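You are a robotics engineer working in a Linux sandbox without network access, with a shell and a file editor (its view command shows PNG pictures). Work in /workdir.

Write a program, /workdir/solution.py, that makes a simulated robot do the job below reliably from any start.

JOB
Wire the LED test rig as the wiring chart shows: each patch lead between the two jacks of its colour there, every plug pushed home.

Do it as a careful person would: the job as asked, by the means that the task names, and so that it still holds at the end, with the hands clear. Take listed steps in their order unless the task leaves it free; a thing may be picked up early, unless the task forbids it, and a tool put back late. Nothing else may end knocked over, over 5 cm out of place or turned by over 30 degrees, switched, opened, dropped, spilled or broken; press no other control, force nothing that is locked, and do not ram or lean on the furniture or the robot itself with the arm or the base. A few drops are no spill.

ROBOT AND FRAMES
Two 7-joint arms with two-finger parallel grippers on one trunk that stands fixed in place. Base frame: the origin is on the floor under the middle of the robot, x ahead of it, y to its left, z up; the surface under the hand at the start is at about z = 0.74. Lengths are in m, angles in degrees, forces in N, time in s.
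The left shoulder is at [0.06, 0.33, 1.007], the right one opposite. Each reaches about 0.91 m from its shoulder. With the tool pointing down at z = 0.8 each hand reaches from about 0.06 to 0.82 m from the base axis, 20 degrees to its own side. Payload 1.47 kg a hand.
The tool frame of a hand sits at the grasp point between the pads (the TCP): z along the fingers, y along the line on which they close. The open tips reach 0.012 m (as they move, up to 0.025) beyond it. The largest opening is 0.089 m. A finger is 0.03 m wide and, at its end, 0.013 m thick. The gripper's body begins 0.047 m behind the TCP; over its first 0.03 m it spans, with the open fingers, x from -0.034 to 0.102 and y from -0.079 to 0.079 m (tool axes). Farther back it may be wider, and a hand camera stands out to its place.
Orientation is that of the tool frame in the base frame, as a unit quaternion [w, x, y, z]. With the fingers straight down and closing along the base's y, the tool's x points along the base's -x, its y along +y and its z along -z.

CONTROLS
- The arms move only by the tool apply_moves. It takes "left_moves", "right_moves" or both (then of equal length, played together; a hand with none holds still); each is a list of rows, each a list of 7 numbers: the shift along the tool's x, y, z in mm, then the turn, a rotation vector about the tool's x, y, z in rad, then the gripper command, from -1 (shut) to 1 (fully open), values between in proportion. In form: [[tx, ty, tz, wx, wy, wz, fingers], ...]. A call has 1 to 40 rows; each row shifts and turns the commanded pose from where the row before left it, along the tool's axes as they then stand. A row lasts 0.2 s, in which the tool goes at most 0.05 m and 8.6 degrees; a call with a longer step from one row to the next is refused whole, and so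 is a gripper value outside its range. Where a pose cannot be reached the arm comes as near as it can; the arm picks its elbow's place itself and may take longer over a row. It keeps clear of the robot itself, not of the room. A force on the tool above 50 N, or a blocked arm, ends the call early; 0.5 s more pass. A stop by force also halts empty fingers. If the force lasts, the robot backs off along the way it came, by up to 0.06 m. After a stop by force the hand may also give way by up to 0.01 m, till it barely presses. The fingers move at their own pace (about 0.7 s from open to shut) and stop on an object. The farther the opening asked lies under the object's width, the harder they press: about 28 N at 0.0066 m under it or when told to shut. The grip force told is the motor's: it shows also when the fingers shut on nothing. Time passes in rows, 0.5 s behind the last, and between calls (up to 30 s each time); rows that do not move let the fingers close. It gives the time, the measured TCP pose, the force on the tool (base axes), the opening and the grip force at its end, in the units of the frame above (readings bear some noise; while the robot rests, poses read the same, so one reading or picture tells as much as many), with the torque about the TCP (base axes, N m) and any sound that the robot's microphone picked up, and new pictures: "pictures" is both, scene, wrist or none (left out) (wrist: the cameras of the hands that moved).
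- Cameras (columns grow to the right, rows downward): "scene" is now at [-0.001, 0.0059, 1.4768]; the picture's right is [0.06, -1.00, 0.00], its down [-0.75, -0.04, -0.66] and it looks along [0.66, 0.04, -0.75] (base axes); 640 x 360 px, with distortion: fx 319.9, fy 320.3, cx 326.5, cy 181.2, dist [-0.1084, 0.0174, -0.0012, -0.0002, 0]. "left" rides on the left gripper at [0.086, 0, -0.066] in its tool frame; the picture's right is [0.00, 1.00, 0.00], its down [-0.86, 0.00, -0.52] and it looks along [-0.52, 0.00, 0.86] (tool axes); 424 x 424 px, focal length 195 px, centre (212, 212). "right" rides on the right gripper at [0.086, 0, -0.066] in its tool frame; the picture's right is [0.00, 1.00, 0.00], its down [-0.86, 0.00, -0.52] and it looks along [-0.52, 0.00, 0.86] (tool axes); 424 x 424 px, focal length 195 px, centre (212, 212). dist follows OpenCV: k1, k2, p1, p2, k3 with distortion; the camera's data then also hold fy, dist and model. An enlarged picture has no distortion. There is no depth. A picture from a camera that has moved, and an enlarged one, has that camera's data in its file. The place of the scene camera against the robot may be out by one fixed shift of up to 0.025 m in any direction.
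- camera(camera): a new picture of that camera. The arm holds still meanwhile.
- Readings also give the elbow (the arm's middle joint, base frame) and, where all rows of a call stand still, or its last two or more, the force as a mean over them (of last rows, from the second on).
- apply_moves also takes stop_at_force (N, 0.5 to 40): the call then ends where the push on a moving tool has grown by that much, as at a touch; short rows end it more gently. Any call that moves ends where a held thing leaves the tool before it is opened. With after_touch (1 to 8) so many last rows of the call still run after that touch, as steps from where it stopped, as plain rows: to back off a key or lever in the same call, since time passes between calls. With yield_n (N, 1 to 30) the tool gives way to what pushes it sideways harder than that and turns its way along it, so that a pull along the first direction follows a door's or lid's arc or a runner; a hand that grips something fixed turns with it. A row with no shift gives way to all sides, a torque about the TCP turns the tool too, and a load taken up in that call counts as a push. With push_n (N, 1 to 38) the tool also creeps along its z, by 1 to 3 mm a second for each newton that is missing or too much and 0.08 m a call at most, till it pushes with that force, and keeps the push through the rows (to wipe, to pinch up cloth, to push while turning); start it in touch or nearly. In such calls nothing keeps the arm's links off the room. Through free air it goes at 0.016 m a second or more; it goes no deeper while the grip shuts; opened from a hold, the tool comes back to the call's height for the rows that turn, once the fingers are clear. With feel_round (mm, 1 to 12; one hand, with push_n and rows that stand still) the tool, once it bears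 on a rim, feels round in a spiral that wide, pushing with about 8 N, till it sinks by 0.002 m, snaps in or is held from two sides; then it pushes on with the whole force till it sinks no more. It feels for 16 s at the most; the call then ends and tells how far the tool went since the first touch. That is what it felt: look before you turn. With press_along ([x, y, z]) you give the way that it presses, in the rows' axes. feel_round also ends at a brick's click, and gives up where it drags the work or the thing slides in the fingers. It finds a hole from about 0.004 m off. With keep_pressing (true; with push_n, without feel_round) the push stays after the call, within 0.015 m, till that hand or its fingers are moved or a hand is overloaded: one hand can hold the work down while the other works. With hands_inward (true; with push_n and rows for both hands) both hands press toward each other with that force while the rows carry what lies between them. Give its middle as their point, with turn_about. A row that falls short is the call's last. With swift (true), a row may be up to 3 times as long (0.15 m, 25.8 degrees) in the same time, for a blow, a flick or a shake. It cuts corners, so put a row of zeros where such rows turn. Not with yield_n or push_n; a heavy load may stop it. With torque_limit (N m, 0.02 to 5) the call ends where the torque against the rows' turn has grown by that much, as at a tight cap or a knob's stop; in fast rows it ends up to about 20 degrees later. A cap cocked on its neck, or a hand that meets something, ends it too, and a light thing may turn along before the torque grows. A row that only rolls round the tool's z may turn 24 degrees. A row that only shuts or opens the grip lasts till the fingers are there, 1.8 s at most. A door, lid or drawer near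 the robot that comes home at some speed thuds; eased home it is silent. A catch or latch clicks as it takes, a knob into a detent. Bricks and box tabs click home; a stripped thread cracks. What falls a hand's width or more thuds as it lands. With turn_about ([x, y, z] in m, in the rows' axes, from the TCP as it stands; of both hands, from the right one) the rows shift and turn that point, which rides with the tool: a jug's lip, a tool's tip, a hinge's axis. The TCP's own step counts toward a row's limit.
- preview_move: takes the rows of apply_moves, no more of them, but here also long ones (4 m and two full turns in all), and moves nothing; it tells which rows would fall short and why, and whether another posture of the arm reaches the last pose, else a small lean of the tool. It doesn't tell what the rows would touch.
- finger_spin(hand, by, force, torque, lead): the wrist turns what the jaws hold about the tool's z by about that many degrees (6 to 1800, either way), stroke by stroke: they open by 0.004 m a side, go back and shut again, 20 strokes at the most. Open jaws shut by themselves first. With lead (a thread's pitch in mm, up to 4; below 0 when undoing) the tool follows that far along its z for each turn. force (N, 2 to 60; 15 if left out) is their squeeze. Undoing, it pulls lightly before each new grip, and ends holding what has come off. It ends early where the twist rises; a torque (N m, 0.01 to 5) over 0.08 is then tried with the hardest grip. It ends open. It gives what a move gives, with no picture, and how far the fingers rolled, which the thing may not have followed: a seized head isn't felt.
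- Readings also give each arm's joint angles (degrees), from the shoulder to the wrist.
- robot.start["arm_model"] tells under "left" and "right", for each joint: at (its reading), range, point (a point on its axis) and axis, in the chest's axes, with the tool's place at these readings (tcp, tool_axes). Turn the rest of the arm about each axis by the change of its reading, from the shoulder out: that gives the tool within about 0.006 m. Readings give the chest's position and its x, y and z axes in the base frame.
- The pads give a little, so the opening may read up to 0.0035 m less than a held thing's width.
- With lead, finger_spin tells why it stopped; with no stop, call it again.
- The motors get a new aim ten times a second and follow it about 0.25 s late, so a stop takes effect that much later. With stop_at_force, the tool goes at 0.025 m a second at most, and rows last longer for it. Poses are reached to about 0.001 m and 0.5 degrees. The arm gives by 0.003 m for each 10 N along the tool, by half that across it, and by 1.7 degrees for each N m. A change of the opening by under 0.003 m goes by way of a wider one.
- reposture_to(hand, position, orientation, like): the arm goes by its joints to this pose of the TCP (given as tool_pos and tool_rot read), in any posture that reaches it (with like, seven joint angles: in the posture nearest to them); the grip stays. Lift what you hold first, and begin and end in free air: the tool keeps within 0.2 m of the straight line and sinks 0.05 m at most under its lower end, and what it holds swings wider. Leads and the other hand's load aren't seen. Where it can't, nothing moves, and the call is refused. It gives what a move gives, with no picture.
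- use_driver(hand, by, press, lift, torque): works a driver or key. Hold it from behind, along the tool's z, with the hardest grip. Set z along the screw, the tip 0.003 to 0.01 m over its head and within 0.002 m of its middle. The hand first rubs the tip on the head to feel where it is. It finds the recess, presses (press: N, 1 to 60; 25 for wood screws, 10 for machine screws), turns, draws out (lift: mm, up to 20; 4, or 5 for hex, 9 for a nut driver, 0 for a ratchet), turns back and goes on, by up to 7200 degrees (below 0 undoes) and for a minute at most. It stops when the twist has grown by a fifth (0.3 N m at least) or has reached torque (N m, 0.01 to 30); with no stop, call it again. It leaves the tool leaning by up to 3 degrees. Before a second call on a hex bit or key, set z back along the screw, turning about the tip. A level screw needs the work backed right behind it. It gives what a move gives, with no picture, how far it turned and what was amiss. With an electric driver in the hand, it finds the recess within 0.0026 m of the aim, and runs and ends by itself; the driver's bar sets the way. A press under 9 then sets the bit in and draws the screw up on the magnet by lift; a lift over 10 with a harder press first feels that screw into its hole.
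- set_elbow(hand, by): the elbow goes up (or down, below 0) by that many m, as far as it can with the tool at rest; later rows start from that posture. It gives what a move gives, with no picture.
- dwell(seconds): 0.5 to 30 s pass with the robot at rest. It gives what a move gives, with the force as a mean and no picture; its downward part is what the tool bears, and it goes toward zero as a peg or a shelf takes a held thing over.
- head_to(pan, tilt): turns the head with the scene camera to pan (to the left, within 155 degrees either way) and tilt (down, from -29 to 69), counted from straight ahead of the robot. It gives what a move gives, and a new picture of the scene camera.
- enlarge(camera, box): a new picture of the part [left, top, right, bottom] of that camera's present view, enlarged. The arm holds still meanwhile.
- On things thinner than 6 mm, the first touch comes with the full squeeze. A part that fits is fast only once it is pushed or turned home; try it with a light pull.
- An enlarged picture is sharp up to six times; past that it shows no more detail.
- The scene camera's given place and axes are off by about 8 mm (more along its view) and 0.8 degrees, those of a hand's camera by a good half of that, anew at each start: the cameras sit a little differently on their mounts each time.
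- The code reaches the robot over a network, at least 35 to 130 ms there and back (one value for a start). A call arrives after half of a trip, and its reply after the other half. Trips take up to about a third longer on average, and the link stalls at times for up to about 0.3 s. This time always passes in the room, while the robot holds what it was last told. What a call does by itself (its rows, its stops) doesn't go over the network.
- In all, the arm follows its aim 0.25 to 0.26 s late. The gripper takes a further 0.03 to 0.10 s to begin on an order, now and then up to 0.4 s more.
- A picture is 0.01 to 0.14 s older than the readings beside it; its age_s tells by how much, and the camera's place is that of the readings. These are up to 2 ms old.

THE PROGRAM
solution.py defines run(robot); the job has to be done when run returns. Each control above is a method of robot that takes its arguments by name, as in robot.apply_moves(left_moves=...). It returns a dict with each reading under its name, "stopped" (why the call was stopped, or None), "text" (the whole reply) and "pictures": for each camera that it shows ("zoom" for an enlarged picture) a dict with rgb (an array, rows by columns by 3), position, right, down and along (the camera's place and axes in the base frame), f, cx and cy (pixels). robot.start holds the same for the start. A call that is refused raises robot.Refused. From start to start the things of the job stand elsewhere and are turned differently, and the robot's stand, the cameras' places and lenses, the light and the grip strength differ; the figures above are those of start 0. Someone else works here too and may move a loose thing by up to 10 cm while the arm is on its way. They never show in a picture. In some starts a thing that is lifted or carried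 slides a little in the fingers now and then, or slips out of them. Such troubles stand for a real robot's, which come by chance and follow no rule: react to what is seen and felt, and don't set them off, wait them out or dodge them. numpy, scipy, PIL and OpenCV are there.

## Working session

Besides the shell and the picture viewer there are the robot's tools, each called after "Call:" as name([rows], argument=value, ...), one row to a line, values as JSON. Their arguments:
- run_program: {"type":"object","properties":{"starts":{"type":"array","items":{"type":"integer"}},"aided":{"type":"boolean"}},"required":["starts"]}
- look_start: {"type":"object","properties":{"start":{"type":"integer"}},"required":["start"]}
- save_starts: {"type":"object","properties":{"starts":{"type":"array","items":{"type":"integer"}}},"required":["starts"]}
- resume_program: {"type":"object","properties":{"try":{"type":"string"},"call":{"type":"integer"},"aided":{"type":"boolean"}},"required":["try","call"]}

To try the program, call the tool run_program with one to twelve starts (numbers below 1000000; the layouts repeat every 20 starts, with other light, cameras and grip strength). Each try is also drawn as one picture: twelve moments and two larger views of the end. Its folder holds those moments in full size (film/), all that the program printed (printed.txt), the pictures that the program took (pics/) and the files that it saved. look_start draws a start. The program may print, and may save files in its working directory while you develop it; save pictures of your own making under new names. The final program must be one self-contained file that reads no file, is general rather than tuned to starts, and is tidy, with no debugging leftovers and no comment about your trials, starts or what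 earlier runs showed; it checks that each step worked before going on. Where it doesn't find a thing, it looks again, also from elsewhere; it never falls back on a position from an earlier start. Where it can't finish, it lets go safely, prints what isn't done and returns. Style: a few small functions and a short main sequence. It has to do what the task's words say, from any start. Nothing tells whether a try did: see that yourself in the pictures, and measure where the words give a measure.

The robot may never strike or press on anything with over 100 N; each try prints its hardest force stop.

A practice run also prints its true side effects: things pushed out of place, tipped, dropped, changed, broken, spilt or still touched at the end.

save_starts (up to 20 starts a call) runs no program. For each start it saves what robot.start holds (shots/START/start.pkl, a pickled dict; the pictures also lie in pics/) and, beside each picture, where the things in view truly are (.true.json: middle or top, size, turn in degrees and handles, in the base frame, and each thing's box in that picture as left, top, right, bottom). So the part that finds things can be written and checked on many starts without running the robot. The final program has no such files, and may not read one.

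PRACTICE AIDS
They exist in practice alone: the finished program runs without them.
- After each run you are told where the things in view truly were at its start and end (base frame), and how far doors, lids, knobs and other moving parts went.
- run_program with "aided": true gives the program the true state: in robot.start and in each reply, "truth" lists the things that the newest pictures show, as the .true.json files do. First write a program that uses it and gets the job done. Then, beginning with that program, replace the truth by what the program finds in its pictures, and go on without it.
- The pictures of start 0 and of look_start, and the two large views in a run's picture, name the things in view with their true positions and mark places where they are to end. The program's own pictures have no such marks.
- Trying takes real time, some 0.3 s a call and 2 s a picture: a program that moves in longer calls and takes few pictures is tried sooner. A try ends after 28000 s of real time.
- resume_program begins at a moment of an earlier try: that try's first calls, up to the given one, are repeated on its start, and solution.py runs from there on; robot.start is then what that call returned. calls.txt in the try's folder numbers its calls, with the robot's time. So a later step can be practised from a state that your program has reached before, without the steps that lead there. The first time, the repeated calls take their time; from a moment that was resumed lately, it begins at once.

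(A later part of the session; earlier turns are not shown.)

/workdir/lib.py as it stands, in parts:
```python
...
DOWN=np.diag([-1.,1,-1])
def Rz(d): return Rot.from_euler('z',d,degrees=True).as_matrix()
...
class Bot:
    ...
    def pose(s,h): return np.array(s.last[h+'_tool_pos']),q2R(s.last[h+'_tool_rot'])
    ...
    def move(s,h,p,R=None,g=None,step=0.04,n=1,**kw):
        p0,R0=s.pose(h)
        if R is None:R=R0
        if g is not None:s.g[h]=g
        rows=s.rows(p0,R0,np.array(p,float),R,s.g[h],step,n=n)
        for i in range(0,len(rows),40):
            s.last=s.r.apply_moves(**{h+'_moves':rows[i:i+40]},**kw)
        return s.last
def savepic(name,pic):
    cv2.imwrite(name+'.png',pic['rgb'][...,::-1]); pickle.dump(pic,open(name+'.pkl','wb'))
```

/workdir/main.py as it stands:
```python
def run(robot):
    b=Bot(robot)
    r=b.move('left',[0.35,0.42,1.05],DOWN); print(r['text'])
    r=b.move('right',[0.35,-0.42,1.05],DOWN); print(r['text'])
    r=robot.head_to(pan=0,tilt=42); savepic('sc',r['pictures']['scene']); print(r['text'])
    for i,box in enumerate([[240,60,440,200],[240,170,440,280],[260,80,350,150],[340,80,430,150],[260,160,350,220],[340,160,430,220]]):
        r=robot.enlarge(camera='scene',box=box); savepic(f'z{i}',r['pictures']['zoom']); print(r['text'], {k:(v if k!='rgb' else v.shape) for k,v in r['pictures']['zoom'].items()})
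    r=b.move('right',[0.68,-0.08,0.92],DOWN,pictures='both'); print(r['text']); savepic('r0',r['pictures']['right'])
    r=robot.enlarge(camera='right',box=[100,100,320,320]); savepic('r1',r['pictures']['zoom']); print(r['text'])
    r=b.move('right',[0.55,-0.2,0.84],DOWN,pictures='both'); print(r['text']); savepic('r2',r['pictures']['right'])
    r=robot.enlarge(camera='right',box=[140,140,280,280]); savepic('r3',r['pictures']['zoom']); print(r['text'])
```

Call:
run_program(starts=[0], aided=true)

```text
start 0: the program ran to its end; ended at 13 s after 13 calls; force stops 0; side effects: none; picture: runs/003_start0/film.png
truly, at the start (base frame, m): red patch lead middle [0.592, 0.003, 0.743]; red banana plug middle [0.594, 0.195, 0.746], turned -82.0 degrees; red banana plug middle [0.59, -0.19, 0.746], turned -80.0 degrees; yellow patch lead middle [0.503, -0.027, 0.743]; yellow banana plug middle [0.508, 0.166, 0.746], turned -108.0 degrees; yellow banana plug middle [0.498, -0.219, 0.746], turned -81.0 degrees; green patch lead middle [0.632, -0.003, 0.743]; green banana plug middle [0.628, 0.19, 0.746], turned -75.0 degrees; green banana plug middle [0.636, -0.195, 0.746], turned -72.0 degrees; blue patch lead middle [0.558, -0.019, 0.743]; blue banana plug middle [0.558, 0.173, 0.746], turned -109.0 degrees; blue banana plug middle [0.556, -0.212, 0.746], turned -77.0 degrees; smoothing capacitor middle [0.515, 0.276, 0.765], turned -90.0 degrees; heat sink middle [0.595, 0.28, 0.791], turned -90.0 degrees; smoothing capacitor middle [0.515, 0.33, 0.765], turned -90.0 degrees; fuse carrier middle [0.595, 0.333, 0.765], turned -90.0 degrees
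truly, at the end (base frame, m): red patch lead middle [0.592, 0.003, 0.743]; red banana plug middle [0.594, 0.195, 0.746], turned -82.0 degrees; red banana plug middle [0.59, -0.19, 0.746], turned -80.0 degrees; yellow patch lead middle [0.503, -0.027, 0.743]; yellow banana plug middle [0.508, 0.166, 0.746], turned -108.0 degrees; yellow banana plug middle [0.498, -0.219, 0.746], turned -81.0 degrees; green patch lead middle [0.632, -0.003, 0.743]; green banana plug middle [0.628, 0.19, 0.746], turned -75.0 degrees; green banana plug middle [0.636, -0.195, 0.746], turned -72.0 degrees; blue patch lead middle [0.558, -0.019, 0.743]; blue banana plug middle [0.558, 0.173, 0.746], turned -109.0 degrees; blue banana plug middle [0.556, -0.212, 0.746], turned -77.0 degrees; yellow duster middle [0.449, -0.441, 0.761]; blue screen cloth middle [0.669, -0.434, 0.75]; square rectifier middle [0.515, 0.384, 0.755], turned -90.0 degrees; smoothing capacitor middle [0.515, 0.33, 0.765], turned -90.0 degrees
0e-01]), 'f': 1591.0, 'cx': 23.2, 'cy': 513.2, 'age_s': 0.104, 'rgb': (358, 640, 3)}
5.95 times; it has an f, cx and cy of its own {'position': array([ 8.0000e-03, -1.0000e-04,  1.4897e+00]), 'right': array([-0.001, -1.   ,  0.   ]), 'down': array([-6.690e-01,  6.000e-04, -7.433e-01]), 'along': array([ 7.433e-01, -7.000e-04, -6.690e-01]), 'f': 1902.2, 'cx': 448.7, 'cy': 126.4, 'age_s': 0.104, 'rgb': (358, 640, 3)}
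5.91 times; it has an f, cx and cy of its own {'position': array([ 8.0000e-03, -1.0000e-04,  1.4897e+00]), 'right': array([-0.001, -1.   ,  0.   ]), 'down': array([-6.690e-01,  6.000e-04, -7.433e-01]), 'along': array([ 7.433e-01, -7.000e-04, -6.690e-01]), 'f': 1890.2, 'cx': -30.0, 'cy': 126.1, 'age_s': 0.094, 'rgb': (358, 640, 3)}
time: 10.7
left_tool_pos: [0.3506, 0.4191, 1.0505]
left_tool_rot: [0.0, 0.0, 1.0, 0.0]
left_ft_force: [0.1, -1.0, -0.1]
left_ft_torque: [0.01, -0.01, 0.01]
left_gripper_width: 0.0887
left_grasp_force: 0.1
left_joint angles: [49.7, -54.5, -42.0, 131.5, -33.1, 93.9, -160.4]
left_elbow: [-0.0523, 0.517, 1.2104]
right_tool_pos: [0.6792, -0.0821, 0.9194]
right_tool_rot: [-0.002, 0.0, 1.0, 0.0]
right_ft_force: [-1.0, -0.2, 0.6]
right_ft_torque: [0.01, -0.04, 0.01]
right_gripper_width: 0.0886
right_grasp_force: 0.0
right_joint angles: [173.7, -56.4, -122.3, 59.1, -45.0, 84.5, -139.6]
right_elbow: [0.3231, -0.3146, 1.146]
right joints allow a turn about the tool's z of: [310.0, -40.0]
chest position: [0.0, 0.0001, 1.0071]
chest axes: [[1.0, 0.0002, 0.0], [-0.0002, 1.0, -0.0001], [0.0, 0.0001, 1.0]]
head pan, tilt: [-0.1, 42.0]
1.93 times; it has an f, cx and cy of its own
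time: 12.6
left_tool_pos: [0.3507, 0.4189, 1.0507]
left_tool_rot: [0.0, 0.0, 1.0, 0.0]
left_ft_force: [0.8, 0.5, 0.6]
left_ft_torque: [0.01, -0.02, 0.0]
left_gripper_width: 0.0887
left_grasp_force: 0.2
left_joint angles: [49.7, -54.5, -42.0, 131.5, -33.1, 93.9, -160.5]
left_elbow: [-0.0523, 0.517, 1.2104]
right_tool_pos: [0.5511, -0.2012, 0.8386]
right_tool_rot: [0.002, 0.0, 1.0, -0.001]
right_ft_force: [-0.7, -0.4, 1.1]
right_ft_torque: [0.01, -0.01, 0.01]
right_gripper_width: 0.0886
right_grasp_force: 0.1
right_joint angles: [134.1, -38.1, -111.9, 115.6, -43.4, 56.7, -135.7]
right_elbow: [0.2311, -0.4379, 1.2226]
right joints allow a turn about the tool's z of: [330.0, -50.0]
chest position: [0.0, -0.0001, 1.0071]
chest axes: [[1.0, -0.0001, 0.0], [0.0001, 1.0, 0.0], [0.0, 0.0, 1.0]]
head pan, tilt: [-0.1, 42.0]
3.03 times; it has an f, cx and cy of its own
```

```bash
cd /workdir/runs/003_start0; ls -R . | head -80; head -60 printed.txt; cat calls.txt
```

```text
.:
calls.txt
film
film.png
pics
printed.txt
r0.pkl
r0.png
r1.pkl
r1.png
r2.pkl
r2.png
r3.pkl
r3.png
sc.pkl
sc.png
solution.py
z0.pkl
z0.png
z1.pkl
z1.png
z2.pkl
z2.png
z3.pkl
z3.png
z4.pkl
z4.png
z5.pkl
z5.png

./film:
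00_0s.png
01_0s.png
02_6s.png
03_6s.png
04_7s.png
05_7s.png
06_11s.png
07_11s.png
08_13s.png
09_13s.png
10_13s.png
11_13s.png

./pics:
000_left.json
000_left.png
000_right.json
000_right.png
000_scene.json
000_scene.png
004_scene.json
004_scene.png
005_zoom.json
005_zoom.png
006_zoom.json
006_zoom.png
007_zoom.json
007_zoom.png
008_zoom.json
008_zoom.png
009_zoom.json
009_zoom.png
010_zoom.json
010_zoom.png
011_right.json
011_right.png
011_scene.json
011_scene.png
012_zoom.json
012_zoom.png
013_right.json
013_right.png
013_scene.json
013_scene.png
014_zoom.json
014_zoom.png
time: 2.8
left_tool_pos: [0.3507, 0.4187, 1.0506]
left_tool_rot: [0.0, 0.0, 1.0, 0.0]
left_ft_force: [0.2, -0.6, 0.3]
left_ft_torque: [0.0, -0.02, -0.05]
left_gripper_width: 0.0887
left_grasp_force: 0.1
left_joint angles: [49.7, -54.4, -42.0, 131.5, -33.0, 93.9, -160.4]
left_elbow: [-0.0523, 0.517, 1.2104]
right_tool_pos: [0.4377, -0.1518, 1.0703]
right_tool_rot: [0.001, 0.0, 1.0, 0.0]
right_ft_force: [-1.0, 0.0, 0.2]
right_ft_torque: [0.01, -0.02, -0.02]
right_gripper_width: 0.0886
right_grasp_force: 0.1
right_joint angles: [86.1, -21.0, -50.8, 112.2, -16.4, 81.7, -140.3]
right_elbow: [0.0969, -0.4065, 1.2951]
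left joints allow a turn about the tool's z of: [60.0, -360.0]
chest position: [0.0, 0.0, 1.0071]
chest axes: [[1.0, 0.0, 0.0], [0.0, 1.0, 0.0], [0.0, 0.0, 1.0]]
head pan, tilt: [3.3, 49.0]
time: 5.7
left_tool_pos: [0.3506, 0.4192, 1.0506]
left_tool_rot: [0.0, 0.0, 1.0, 0.0]
left_ft_force: [0.6, 0.1, -0.4]
left_ft_torque: [0.01, 0.0, 0.0]
left_gripper_width: 0.0887
left_grasp_force: 0.0
left_joint angles: [49.7, -54.5, -42.0, 131.5, -33.1, 93.9, -160.4]
left_elbow: [-0.0523, 0.517, 1.2104]
right_tool_pos: [0.3501, -0.4179, 1.0493]
right_tool_rot: [0.001, 0.0, 1.0, 0.0]
right_ft_force: [0.1, 0.6, -0.6]
right_ft_torque: [0.01, 0.0, 0.03]
right_gripper_width: 0.0886
right_grasp_force: 0.0
right_joint angles: [57.6, -60.7, -44.0, 131.0, -37.9, 98.7, -154.5]
right_elbow: [-0.0362, -0.5511, 1.1825]
right joints allow a turn about the tool's z of: [360.0, -60.0]
chest position: [0.0, 0.0, 1.0071]
chest axes: [[1.0, 0.0, 0.0], [0.0, 1.0, 0.0], [0.0, 0.0, 1.0]]
head pan, tilt: [3.3, 49.0]
time: 6.8
left_tool_pos: [0.3506, 0.4192, 1.0506]
left_tool_rot: [0.0, 0.0, 1.0, 0.0]
left_ft_force: [-1.1, 0.8, -1.1]
left_ft_torque: [-0.01, -0.01, 0.0]
left_gripper_width: 0.0887
left_grasp_force: 0.1
left_joint angles: [49.7, -54.5, -42.0, 131.5, -33.1, 93.9, -160.4]
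left_elbow: [-0.0523, 0.517, 1.2104]
right_tool_pos: [0.35, -0.4179, 1.0493]
right_tool_rot: [0.001, 0.0, 1.0, 0.0]
right_ft_force: [-0.5, 0.2, 1.0]
right_ft_torque: [-0.03, 0.0, 0.0]
right_gripper_width: 0.0886
right_grasp_force: 0.0
right_joint angles: [57.6, -60.7, -44.0, 131.0, -37.9, 98.7, -154.5]
right_elbow: [-0.0362, -0.5511, 1.1825]
chest position: [0.0, 0.0, 1.0071]
1 2.8 s apply_moves
2 5.7 s apply_moves
3 6.8 s head_to
4 6.9 s enlarge
5 7.0 s enlarge
6 7.1 s enlarge
7 7.2 s enlarge
8 7.3 s enlarge
9 7.4 s enlarge
10 10.7 s apply_moves
11 10.8 s enlarge
12 12.6 s apply_moves
13 12.7 s enlarge
```

View /workdir/runs/003_start0/z0.png

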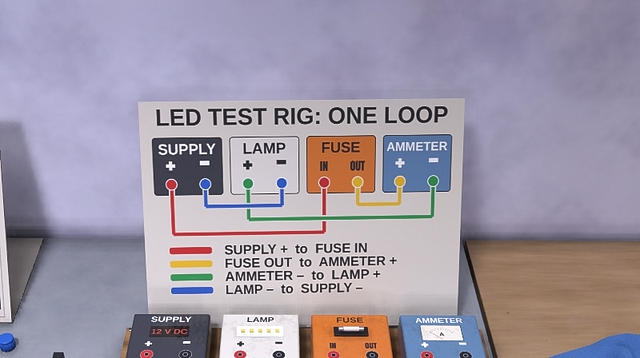

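```bash
cd /workdir/runs/003_start0; python3 -c "
import cv2,numpy as np
r=lambda n:cv2.imread(n+'.png')
cv2.imwrite('/workdir/viz/a.png',np.vstack([np.hstack([r('z2'),r('z3')]),np.hstack([r('z4'),r('z5')])]))
cv2.imwrite('/workdir/viz/b.png',cv2.resize(np.vstack([np.hstack([r('r0'),r('r1')]),np.hstack([r('r2'),r('r3')])]),None,fx=1.3,fy=1.3))
"
```

```text
(no output)
```

View /workdir/viz/a.png

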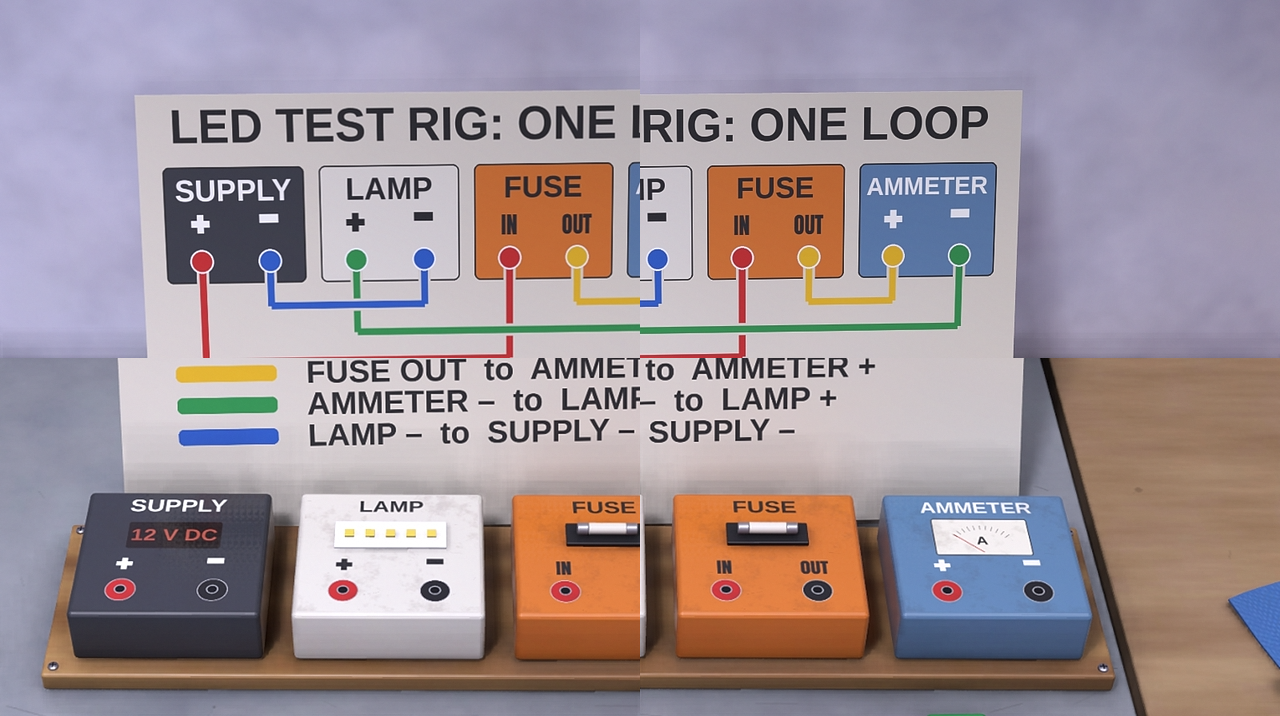

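View /workdir/viz/b.png

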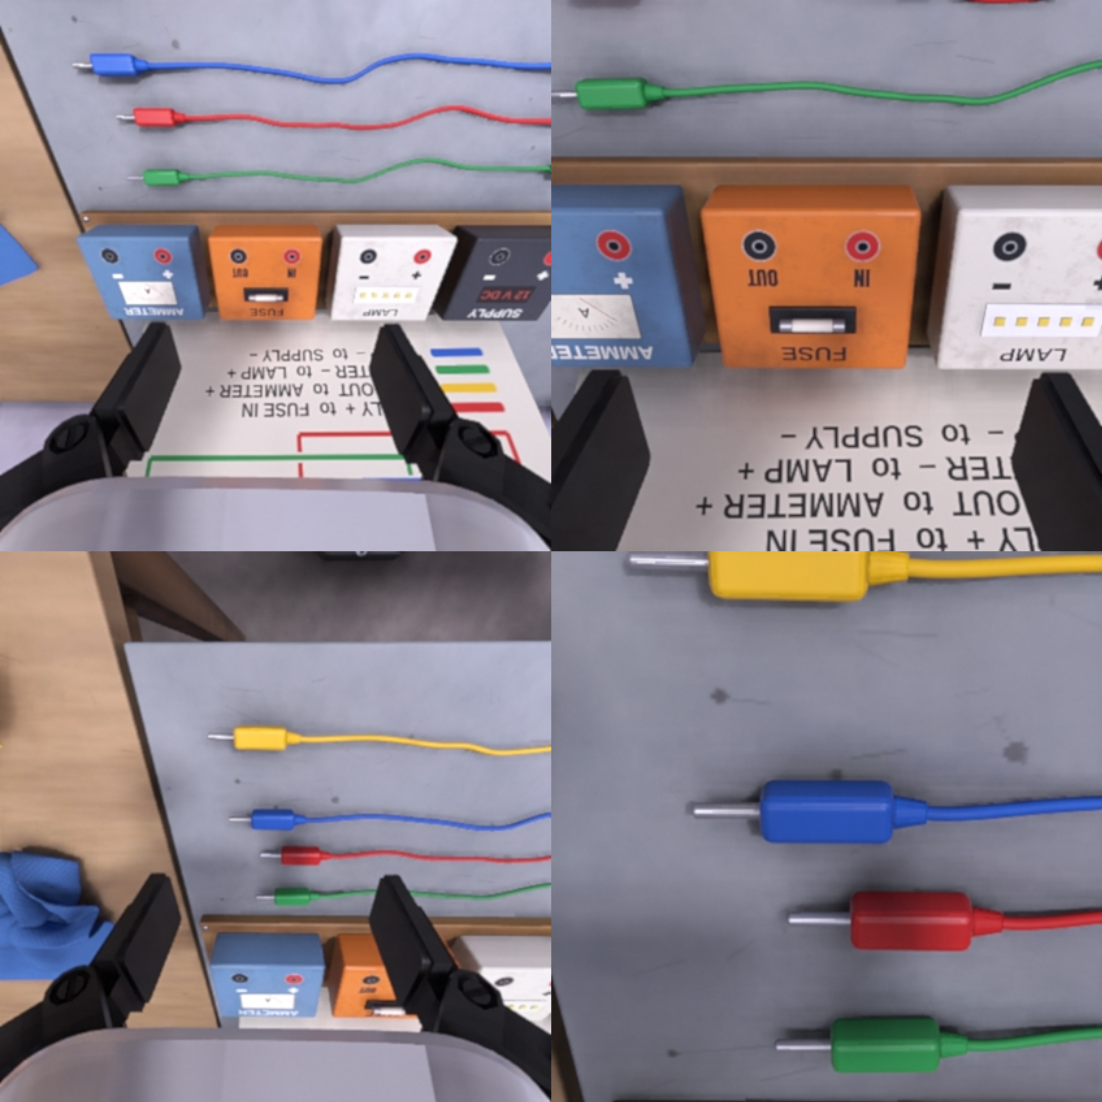

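```bash
cd /workdir
cat > geo.py <<'E'
import numpy as np, pickle, cv2
def load(p): return pickle.load(open(p,'rb'))
def ray(c,u,v):
    d=c['right']*(u-c['cx'])/c['f']+c['down']*(v-c['cy'])/c.get('fy',c['f'])+c['along']; return d/np.linalg.norm(d)
def onz(c,u,v,z):
    d=ray(c,u,v); return c['position']+d*(z-c['position'][2])/d[2]
def tri(obs):
    A=np.zeros((3,3));b=np.zeros(3)
    for c,u,v in obs:
        d=ray(c,u,v);M=np.eye(3)-np.outer(d,d);A+=M;b+=M@c['position']
    return np.linalg.solve(A,b)
E
python3 - <<'E'
from geo import *
np.set_printoptions(precision=4,suppress=True)
d='runs/003_start0/'
r0,r1,r2,r3,z4,z5=[load(d+n+'.pkl') for n in ['r0','r1','r2','r3','z4','z5']]
s=1/1.3
print(tri([(r0,163*s,256*s),(r2,293*s,(979-551)*s)]),tri([(r0,110*s,256*s),(r2,239*s,(979-551)*s)]))
for z in (.785,.79):
  print([onz(r0,u*s,256*s,z) for u in (110,163,238,292,369,423,500)])
  print([onz(r0,u*s,v*s,z) for u,v in ((210,236),(322,236),(215,320),(317,320))])
print('base',onz(r0,300*s,212*s,.74),onz(r0,300*s,214*s,.75),'box foot',onz(r0,265*s,225*s,.752))
print('plug',[onz(r3,(u-551)*s,(v-551)*s,.7465) for u,v in ((694,810),(761,810),(893,810),(926,810),(825,781),(825,843))])
print([onz(z4,u,v-358,.787) for u,v in ((120,589),(212,589),(343,590),(435,590))])
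print('table',onz(r2,300*s,(642-551)*s,.74),onz(r2,125*s,(644-551)*s,.74))
E
```

```text
[ 0.6966 -0.1836  0.7817] [ 0.6967 -0.2314  0.7816]
[array([ 0.6942, -0.2272,  0.785 ]), array([ 0.694 , -0.1805,  0.785 ]), array([ 0.6939, -0.1144,  0.785 ]), array([ 0.6938, -0.0668,  0.785 ]), array([0.6936, 0.001 , 0.785 ]), array([0.6935, 0.0485, 0.785 ]), array([0.6933, 0.1163, 0.785 ])]
[array([ 0.6751, -0.1366,  0.785 ]), array([ 0.6749, -0.0422,  0.785 ]), array([ 0.7675, -0.1436,  0.785 ]), array([ 0.7672, -0.0385,  0.785 ])]
[array([ 0.6917, -0.2236,  0.79  ]), array([ 0.6915, -0.178 ,  0.79  ]), array([ 0.6914, -0.1136,  0.79  ]), array([ 0.6912, -0.0672,  0.79  ]), array([ 0.6911, -0.0011,  0.79  ]), array([0.691 , 0.0453, 0.79  ]), array([0.6908, 0.1114, 0.79  ])]
[array([ 0.6731, -0.1352,  0.79  ]), array([ 0.6729, -0.0432,  0.79  ]), array([ 0.7632, -0.142 ,  0.79  ]), array([ 0.7629, -0.0395,  0.79  ])]
base [ 0.6681 -0.0574  0.74  ] [ 0.667  -0.0583  0.75  ] box foot [ 0.6772 -0.0915  0.752 ]
plug [array([ 0.5544, -0.2331,  0.7465]), array([ 0.5543, -0.2173,  0.7465]), array([ 0.5542, -0.1863,  0.7465]), array([ 0.5542, -0.1785,  0.7465]), array([ 0.5466, -0.2022,  0.7465]), array([ 0.5634, -0.2023,  0.7465])]
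[array([0.7075, 0.1703, 0.787 ]), array([0.7075, 0.1224, 0.787 ]), array([0.7067, 0.0542, 0.787 ]), array([0.7066, 0.0064, 0.787 ])]
table [ 0.4516 -0.1879  0.74  ] [ 0.4526 -0.2799  0.74  ]
```

```bash
cd /workdir
cat > main.py <<'E'
PHI=np.radians(25)
def plug_frame(d):
    """columns: pin direction, tool y, third"""
def grasp_R(d):
    d=np.array(d,float); up=np.array([0,0,1.])
    z=-up*np.cos(PHI)+d*np.sin(PHI); x=-d*np.cos(PHI)-up*np.sin(PHI)
    return np.column_stack([x,np.cross(z,x),z])
def insert_R(yaw):
    z=np.array([np.cos(PHI),0,-np.sin(PHI)]); x=np.array([np.sin(PHI),0,np.cos(PHI)])
    return Rz(yaw)@np.column_stack([x,np.cross(z,x),z])
PIN=np.array([-np.cos(PHI),0,np.sin(PHI)])
UPT=np.array([-np.sin(PHI),0,-np.cos(PHI)])
CORNER=np.array([0.015,0,0.025])
BODY=CORNER+PIN*0.0155+UPT*0.0055
def show(b,h,tag):
    r=b.last
    print(tag,'t',r['time'],r['stopped'],r[h+'_tool_pos'],r[h+'_tool_rot'],'F',r[h+'_ft_force'],'T',r[h+'_ft_torque'],'w',r[h+'_gripper_width'],r[h+'_grasp_force'],r[h+'_joint angles'])
    extra=[l for l in r['text'].split('\n') if not l.startswith(('left_','right_','time','chest','head','left joints','right joints'))]
    if extra: print('    ',extra)
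def truth(r,col):
    for t in r.get('truth',[]):
        if t['name'].startswith(col) and 'plug' in t['name']: print('      ',t)
def shot(b,name,cam='scene',box=(240,150,440,263)):
    r=b.r.enlarge(camera=cam,box=list(box)); savepic(name,r['pictures']['zoom']); return r
def run(robot):
    b=Bot(robot)
    b.move('right',[0.45,-0.30,0.95],DOWN)
    robot.head_to(pan=0,tilt=42)
    for h,c,d,jack,col in [('left',[0.628,0.181,0.7465],[0,1,0],[0.70,0.052,0.782],'green'),('right',[0.636,-0.186,0.7465],[0,-1,0],[0.70,-0.228,0.782],'green')]:
        R=grasp_R(d); p=np.array(c)-R@BODY
        b.move(h,p+[0,0,0.08],R,g=-0.25); show(b,h,'above')
        r=robot.camera(camera=h); savepic(h+'_above',r['pictures'][h]); truth(r,col)
        b.move(h,p+[0,0,0.01],R); show(b,h,'near')
        b.move(h,p,R,step=0.004,stop_at_force=6); show(b,h,'down')
        r=robot.camera(camera=h); savepic(h+'_down',r['pictures'][h])
        b.move(h,p,R,g=-1,n=4); show(b,h,'shut')
        shot(b,h+'_s0')
        b.move(h,p+[0,0,0.10],R); show(b,h,'lift')
        r=robot.camera(camera=h); savepic(h+'_lift',r['pictures'][h]); truth(r,col)
        R=insert_R(0); p=np.array(jack)+[0,0,0.0155]-R@BODY
        b.move(h,p+[0,0,0.05],R); show(b,h,'over')
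        b.move(h,p+[0,0,0.024],R); show(b,h,'over')
        r=robot.camera(camera=h); savepic(h+'_over',r['pictures'][h]); truth(r,col)
        shot(b,h+'_overz',h,(140,150,284,294))
        shot(b,h+'_s1')
        b.move(h,p+[0,0,0.01],R,step=0.002,stop_at_force=4); show(b,h,'touch')
        b.last=robot.apply_moves(**{h+'_moves':[[0,0,0,0,0,0,-1]]*5},push_n=20,feel_round=6,press_along=PIN.tolist()); show(b,h,'feel')
        r=robot.camera(camera=h); savepic(h+'_in',r['pictures'][h]); truth(r,col)
        p,R=b.pose(h)
        b.move(h,p,R,g=-0.3,n=4); show(b,h,'open')
        b.move(h,p-R[:,2]*0.06,R); show(b,h,'back')
        r=robot.camera(camera=h); savepic(h+'_back',r['pictures'][h]); truth(r,col)
        b.move(h,[0.45,0.3 if h=='left' else -0.3,0.98],DOWN@Rz(-90 if h=='left' else 90)); show(b,h,'home')
        truth(shot(b,h+'_s2'),col)
E
cat lib.py main.py > solution.py
cat > mont.py <<'E'
import sys,cv2,numpy as np,glob
# mont.py out cols height files...
out,cols,H=sys.argv[1],int(sys.argv[2]),int(sys.argv[3])
ims=[]
for f in sys.argv[4:]:
    im=cv2.imread(f)
    if im is None: continue
    im=cv2.resize(im,(int(im.shape[1]*H/im.shape[0]),H),interpolation=cv2.INTER_AREA if im.shape[0]>H else cv2.INTER_CUBIC)
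    cv2.putText(im,'/'.join(f.split('/')[-1:])[:-4],(3,14),0,0.45,(0,255,255),1); ims.append(im)
rows=[np.hstack(ims[i:i+cols]) for i in range(0,len(ims),cols)]
W=max(r.shape[1] for r in rows)
cv2.imwrite(out,np.vstack([np.pad(r,((0,0),(0,W-r.shape[1]),(0,0))) for r in rows]))
E
```

```text
(no output)
```

Call:
run_program(starts=[0], aided=true)

```text
start 0: the program ran to its end; ended at 76 s after 46 calls; force stops 0; side effects: none; picture: runs/004_start0/film.png
truly, at the start (base frame, m): red patch lead middle [0.592, 0.003, 0.743]; red banana plug middle [0.594, 0.195, 0.746], turned -82.0 degrees; red banana plug middle [0.59, -0.19, 0.746], turned -80.0 degrees; yellow patch lead middle [0.503, -0.027, 0.743]; yellow banana plug middle [0.508, 0.166, 0.746], turned -108.0 degrees; yellow banana plug middle [0.498, -0.219, 0.746], turned -81.0 degrees; green patch lead middle [0.632, -0.003, 0.743]; green banana plug middle [0.628, 0.19, 0.746], turned -75.0 degrees; green banana plug middle [0.636, -0.195, 0.746], turned -72.0 degrees; blue patch lead middle [0.558, -0.019, 0.743]; blue banana plug middle [0.558, 0.173, 0.746], turned -109.0 degrees; blue banana plug middle [0.556, -0.212, 0.746], turned -77.0 degrees; smoothing capacitor middle [0.515, 0.276, 0.765], turned -90.0 degrees; heat sink middle [0.595, 0.28, 0.791], turned -90.0 degrees; smoothing capacitor middle [0.515, 0.33, 0.765], turned -90.0 degrees; fuse carrier middle [0.595, 0.333, 0.765], turned -90.0 degrees
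truly, at the end (base frame, m): red patch lead middle [0.591, 0.003, 0.743]; red banana plug middle [0.593, 0.195, 0.746], turned -133.0 degrees; red banana plug middle [0.59, -0.19, 0.746], turned -87.0 degrees; yellow patch lead middle [0.503, -0.027, 0.743]; yellow banana plug middle [0.508, 0.166, 0.746], turned -108.0 degrees; yellow banana plug middle [0.498, -0.219, 0.746], turned -81.0 degrees; green patch lead middle [0.742, -0.064, 0.816]; green banana plug middle [0.696, 0.047, 0.795], turned -2.0 degrees; green banana plug middle [0.709, -0.224, 0.794], turned -132.0 degrees; blue patch lead middle [0.558, -0.019, 0.743]; blue banana plug middle [0.558, 0.173, 0.746], turned -109.0 degrees; blue banana plug middle [0.556, -0.212, 0.746], turned -77.0 degrees; smoothing capacitor middle [0.515, 0.276, 0.765], turned -90.0 degrees; smoothing capacitor middle [0.515, 0.33, 0.765], turned -90.0 degrees; heat sink middle [0.595, 0.28, 0.791], turned -90.0 degrees; square rectifier middle [0.515, 0.384, 0.755], turned -90.0 degrees
91] [0.002, 0.844, -0.003, 0.536] F [-0.2, 0.0, -0.3] T [-0.03, 0.04, -0.01] w 0.013 28.3 [74.9, 51.0, -64.3, 117.4, 172.9, 22.5, -124.6]
over t 49.5 None [0.6768, -0.2278, 0.8345] [-0.001, 0.842, 0.0, 0.54] F [-0.3, 0.3, 0.6] T [-0.02, 0.02, -0.01] w 0.013 27.5 [75.4, 57.5, -64.1, 117.3, 174.2, 25.6, -120.0]
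       {'name': 'green banana plug', 'centre': [0.696, 0.047, 0.795], 'size': [0.013, 0.013, 0.049], 'yaw': -2.0, 'tilt': 1, 'foot_top_z': [0.77, 0.819]}
       {'name': 'green banana plug', 'centre': [0.704, -0.227, 0.826], 'size': [0.013, 0.013, 0.049], 'yaw': -177.0, 'tilt': 1, 'foot_top_z': [0.801, 0.85]}
touch t 51.9 None [0.6764, -0.2285, 0.8205] [0.0, 0.844, 0.0, 0.537] F [-1.0, 0.6, 1.9] T [-0.02, -0.08, 0.02] w 0.013 28.0 [74.6, 59.4, -63.0, 116.8, 175.2, 26.4, -119.6]
feel t 68.9 None [0.6776, -0.2219, 0.8196] [0.002, 0.842, 0.0, 0.539] F [-5.5, -1.3, 7.8] T [-0.05, -0.09, 0.02] w 0.013 28.1 [76.2, 61.9, -63.9, 115.9, 175.4, 25.5, -117.0]
     ['the right tool went since the first touch: [0.0009, 0.0068, -0.0005]']
       {'name': 'green banana plug', 'centre': [0.696, 0.047, 0.795], 'size': [0.013, 0.013, 0.049], 'yaw': -2.0, 'tilt': 0, 'foot_top_z': [0.77, 0.819]}
       {'name': 'green banana plug', 'centre': [0.706, -0.222, 0.811], 'size': [0.013, 0.013, 0.049], 'yaw': -180.0, 'tilt': 2, 'foot_top_z': [0.787, 0.836]}
open t 70.9 None [0.6776, -0.2217, 0.8197] [0.002, 0.842, 0.0, 0.539] F [0.4, -0.3, 0.4] T [-0.03, 0.03, -0.02] w 0.0307 0.0 [76.3, 61.9, -64.0, 116.0, 175.4, 25.5, -117.0]
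back t 71.9 None [0.6241, -0.2208, 0.8398] [0.002, 0.844, -0.001, 0.536] F [0.1, -0.7, -0.2] T [-0.03, 0.0, 0.03] w 0.0307 0.0 [89.4, 61.8, -70.8, 127.7, 172.2, 26.5, -109.9]
       {'name': 'green banana plug', 'centre': [0.696, 0.047, 0.795], 'size': [0.013, 0.013, 0.049], 'yaw': -2.0, 'tilt': 0, 'foot_top_z': [0.77, 0.819]}
       {'name': 'green banana plug', 'centre': [0.709, -0.224, 0.794], 'size': [0.013, 0.013, 0.049], 'yaw': -132.0, 'tilt': 90, 'foot_top_z': [0.787, 0.8]}
home t 75.5 None [0.4501, -0.3024, 0.9803] [0.001, 0.704, 0.71, -0.002] F [0.5, 0.5, -0.2] T [0.02, 0.0, 0.0] w 0.0307 0.0 [108.6, 39.8, -118.2, 128.4, 35.3, 76.0, -116.4]
       {'name': 'green banana plug', 'centre': [0.696, 0.047, 0.795], 'size': [0.013, 0.013, 0.049], 'yaw': -2.0, 'tilt': 0, 'foot_top_z': [0.77, 0.819]}
       {'name': 'green banana plug', 'centre': [0.709, -0.224, 0.794], 'size': [0.013, 0.013, 0.049], 'yaw': -132.0, 'tilt': 90, 'foot_top_z': [0.787, 0.8]}
```

```bash
cd /workdir/runs/004_start0; cut -c1-230 printed.txt | head -42; python3 ../../mont.py /workdir/viz/a.png 4 320 left_above.png left_down.png left_lift.png left_over.png left_overz.png left_in.png left_back.png right_overz.png; python3 ../../mont.py /workdir/viz/b.png 2 360 left_s0.png left_s1.png left_s2.png right_s0.png right_s1.png right_s2.png
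```

```text
above t 5.8 None [0.628, 0.1687, 0.8508] [0.151, -0.69, 0.691, 0.154] F [-0.9, 0.5, -1.0] T [0.01, 0.01, 0.01] w 0.033 0.1 [59.6, 50.0, -50.9, 84.2, 14.0, 68.6, -78.0]
       {'name': 'green banana plug', 'centre': [0.628, 0.19, 0.746], 'size': [0.013, 0.013, 0.049], 'yaw': -75.0, 'tilt': 90, 'foot_top_z': [0.74, 0.753]}
       {'name': 'green banana plug', 'centre': [0.636, -0.195, 0.746], 'size': [0.013, 0.013, 0.049], 'yaw': -72.0, 'tilt': 90, 'foot_top_z': [0.74, 0.753]}
near t 7.0 None [0.6274, 0.1688, 0.7781] [-0.153, 0.691, -0.69, -0.151] F [-0.6, -0.3, 0.8] T [0.02, -0.01, 0.01] w 0.033 0.0 [57.5, 55.3, -46.5, 86.5, 15.7, 60.7, -76.0]
down t 8.2 None [0.6285, 0.168, 0.7707] [-0.153, 0.691, -0.69, -0.151] F [-0.6, 0.1, -0.8] T [0.0, -0.04, -0.01] w 0.033 0.1 [57.9, 56.8, -47.2, 86.1, 17.5, 60.4, -76.7]
shut t 9.7 None [0.6286, 0.1681, 0.7717] [-0.155, 0.69, -0.69, -0.155] F [1.5, -0.2, 2.6] T [-0.01, -0.05, -0.02] w 0.0132 27.8 [57.9, 57.0, -47.3, 85.6, 17.1, 61.0, -76.6]
lift t 11.0 None [0.6291, 0.1705, 0.8681] [0.154, -0.689, 0.69, 0.156] F [-0.4, 0.7, -0.3] T [-0.03, 0.0, -0.01] w 0.0132 27.6 [59.4, 48.9, -51.3, 82.9, 12.6, 70.8, -77.9]
       {'name': 'green banana plug', 'centre': [0.629, 0.193, 0.843], 'size': [0.013, 0.013, 0.049], 'yaw': 161.0, 'tilt': 90, 'foot_top_z': [0.837, 0.85]}
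       {'name': 'green banana plug', 'centre': [0.635, -0.173, 0.746], 'size': [0.013, 0.013, 0.049], 'yaw': 92.0, 'tilt': 90, 'foot_top_z': [0.74, 0.753]}
over t 15.0 None [0.6755, 0.0495, 0.8609] [0.002, 0.843, 0.001, 0.538] F [-0.2, 0.0, -0.8] T [0.04, -0.04, 0.02] w 0.0132 27.6 [37.7, 47.1, 3.8, 104.7, 54.9, -47.7, -26.9]
over t 15.7 None [0.6765, 0.053, 0.8354] [0.001, 0.843, 0.001, 0.537] F [-0.3, 0.1, 0.0] T [0.0, 0.03, 0.02] w 0.0132 27.7 [37.0, 50.6, 3.8, 104.2, 52.0, -49.1, -23.7]
       {'name': 'green banana plug', 'centre': [0.702, 0.053, 0.813], 'size': [0.013, 0.013, 0.049], 'yaw': 0.0, 'tilt': 0, 'foot_top_z': [0.788, 0.837]}
       {'name': 'green banana plug', 'centre': [0.632, -0.181, 0.746], 'size': [0.013, 0.013, 0.049], 'yaw': 75.0, 'tilt': 90, 'foot_top_z': [0.74, 0.753]}
touch t 17.3 stopped in row 4 (left hand): the force on the tool changed by as much as was asked; the commanded pose now lies on the row's line, as far along as the tool got [0.6761, 0.0519, 0.8336] [0.002, 0.842, 0.002, 0.539] F 
     ["stopped in row 4 (left hand): the force on the tool changed by as much as was asked; the commanded pose now lies on the row's line, as far along as the tool got"]
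feel t 29.3 stopped in row 5 (left hand): it sank and bears again, or is held from two sides; the commanded pose is now the measured one [0.6689, 0.0484, 0.8154] [0.013, 0.831, -0.007, 0.555] F [1.7, 0.2, -0.8] T [0.05, 0.03, -0.0
     ['the left tool went since the first touch: [-0.0078, -0.0033, -0.0178]', 'heard: snap', 'stopped in row 5 (left hand): it sank and bears again, or is held from two sides; the commanded pose is now the measured one']
       {'name': 'green banana plug', 'centre': [0.695, 0.048, 0.795], 'size': [0.013, 0.013, 0.049], 'yaw': -2.0, 'tilt': 2, 'foot_top_z': [0.77, 0.82]}
       {'name': 'green banana plug', 'centre': [0.632, -0.181, 0.746], 'size': [0.013, 0.013, 0.049], 'yaw': 23.0, 'tilt': 90, 'foot_top_z': [0.74, 0.753]}
open t 31.0 None [0.6689, 0.0484, 0.8153] [0.013, 0.831, -0.007, 0.555] F [0.1, 0.6, -0.4] T [0.01, -0.03, 0.0] w 0.0307 0.2 [36.9, 54.2, 3.7, 105.3, 45.7, -53.9, -17.3]
back t 32.1 None [0.6119, 0.0489, 0.8373] [0.013, 0.831, -0.007, 0.555] F [0.1, 1.1, 0.3] T [-0.03, 0.0, 0.03] w 0.0307 0.0 [38.9, 46.4, 6.3, 117.9, 48.1, -59.3, -15.3]
       {'name': 'green banana plug', 'centre': [0.696, 0.047, 0.795], 'size': [0.013, 0.013, 0.049], 'yaw': -2.0, 'tilt': 1, 'foot_top_z': [0.77, 0.819]}
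       {'name': 'green banana plug', 'centre': [0.632, -0.181, 0.746], 'size': [0.013, 0.013, 0.049], 'yaw': 24.0, 'tilt': 90, 'foot_top_z': [0.74, 0.753]}
home t 36.6 None [0.4525, 0.3018, 0.9803] [0.002, 0.708, -0.706, 0.002] F [-0.1, 0.2, 0.3] T [0.01, 0.03, 0.01] w 0.0307 0.0 [-55.4, -25.9, 52.0, 129.4, 22.0, 68.8, -104.6]
       {'name': 'green banana plug', 'centre': [0.696, 0.047, 0.795], 'size': [0.013, 0.013, 0.049], 'yaw': -2.0, 'tilt': 1, 'foot_top_z': [0.77, 0.819]}
       {'name': 'green banana plug', 'centre': [0.632, -0.181, 0.746], 'size': [0.013, 0.013, 0.049], 'yaw': 24.0, 'tilt': 90, 'foot_top_z': [0.74, 0.753]}
above t 39.6 None [0.6365, -0.1734, 0.8507] [0.154, 0.691, 0.69, -0.151] F [0.3, -1.0, 0.7] T [-0.01, 0.02, -0.03] w 0.0335 0.0 [61.6, 54.9, -57.4, 82.0, 21.0, 70.3, -82.2]
       {'name': 'green banana plug', 'centre': [0.696, 0.047, 0.795], 'size': [0.013, 0.013, 0.049], 'yaw': -2.0, 'tilt': 1, 'foot_top_z': [0.77, 0.819]}
       {'name': 'green banana plug', 'centre': [0.632, -0.181, 0.746], 'size': [0.013, 0.013, 0.049], 'yaw': 24.0, 'tilt': 90, 'foot_top_z': [0.74, 0.753]}
near t 40.7 None [0.637, -0.174, 0.7801] [0.154, 0.69, 0.69, -0.155] F [0.1, -0.1, 1.1] T [0.02, 0.0, 0.01] w 0.0335 0.0 [59.9, 60.9, -53.7, 83.2, 24.0, 64.0, -81.2]
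down t 41.8 None [0.636, -0.1723, 0.7703] [0.153, 0.691, 0.691, -0.15] F [-0.3, -0.5, 3.3] T [0.03, -0.19, 0.06] w 0.0339 0.8 [59.9, 61.2, -52.9, 84.1, 24.6, 62.3, -81.1]
shut t 43.3 None [0.6393, -0.1722, 0.7751] [0.156, 0.69, 0.692, -0.148] F [4.1, 1.5, 6.9] T [0.08, -0.29, 0.04] w 0.013 28.1 [59.9, 61.0, -53.2, 83.8, 24.3, 62.3, -81.2]
lift t 44.7 None [0.6335, -0.1742, 0.8648] [0.149, 0.689, 0.69, -0.16] F [0.4, -0.4, -0.5] T [0.01, 0.02, -0.02] w 0.013 28.5 [61.8, 54.5, -58.6, 80.6, 20.7, 73.3, -83.0]
       {'name': 'green banana plug', 'centre': [0.696, 0.047, 0.795], 'size': [0.013, 0.013, 0.049], 'yaw': -2.0, 'tilt': 1, 'foot_top_z': [0.77, 0.819]}
       {'name': 'green banana plug', 'centre': [0.633, -0.183, 0.837], 'size': [0.013, 0.013, 0.049], 'yaw': 11.0, 'tilt': 91, 'foot_top_z': [0.83, 0.845]}
over t 48.7 None [0.6749, -0.2292, 0.8591] [0.002, 0.844, -0.003, 0.536] F [-0.2, 0.0, -0.3] T [-0.03, 0.04, -0.01] w 0.013 28.3 [74.9, 51.0, -64.3, 117.4, 172.9, 22.5, -124.6]
over t 49.5 None [0.6768, -0.2278, 0.8345] [-0.001, 0.842, 0.0, 0.54] F [-0.3, 0.3, 0.6] T [-0.02, 0.02, -0.01] w 0.013 27.5 [75.4, 57.5, -64.1, 117.3, 174.2, 25.6, -120.0]
       {'name': 'green banana plug', 'centre': [0.696, 0.047, 0.795], 'size': [0.013, 0.013, 0.049], 'yaw': -2.0, 'tilt': 1, 'foot_top_z': [0.77, 0.819]}
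       {'name': 'green banana plug', 'centre': [0.704, -0.227, 0.826], 'size': [0.013, 0.013, 0.049], 'yaw': -177.0, 'tilt': 1, 'foot_top_z': [0.801, 0.85]}
touch t 51.9 None [0.6764, -0.2285, 0.8205] [0.0, 0.844, 0.0, 0.537] F [-1.0, 0.6, 1.9] T [-0.02, -0.08, 0.02] w 0.013 28.0 [74.6, 59.4, -63.0, 116.8, 175.2, 26.4, -119.6]
feel t 68.9 None [0.6776, -0.2219, 0.8196] [0.002, 0.842, 0.0, 0.539] F [-5.5, -1.3, 7.8] T [-0.05, -0.09, 0.02] w 0.013 28.1 [76.2, 61.9, -63.9, 115.9, 175.4, 25.5, -117.0]
     ['the right tool went since the first touch: [0.0009, 0.0068, -0.0005]']
```

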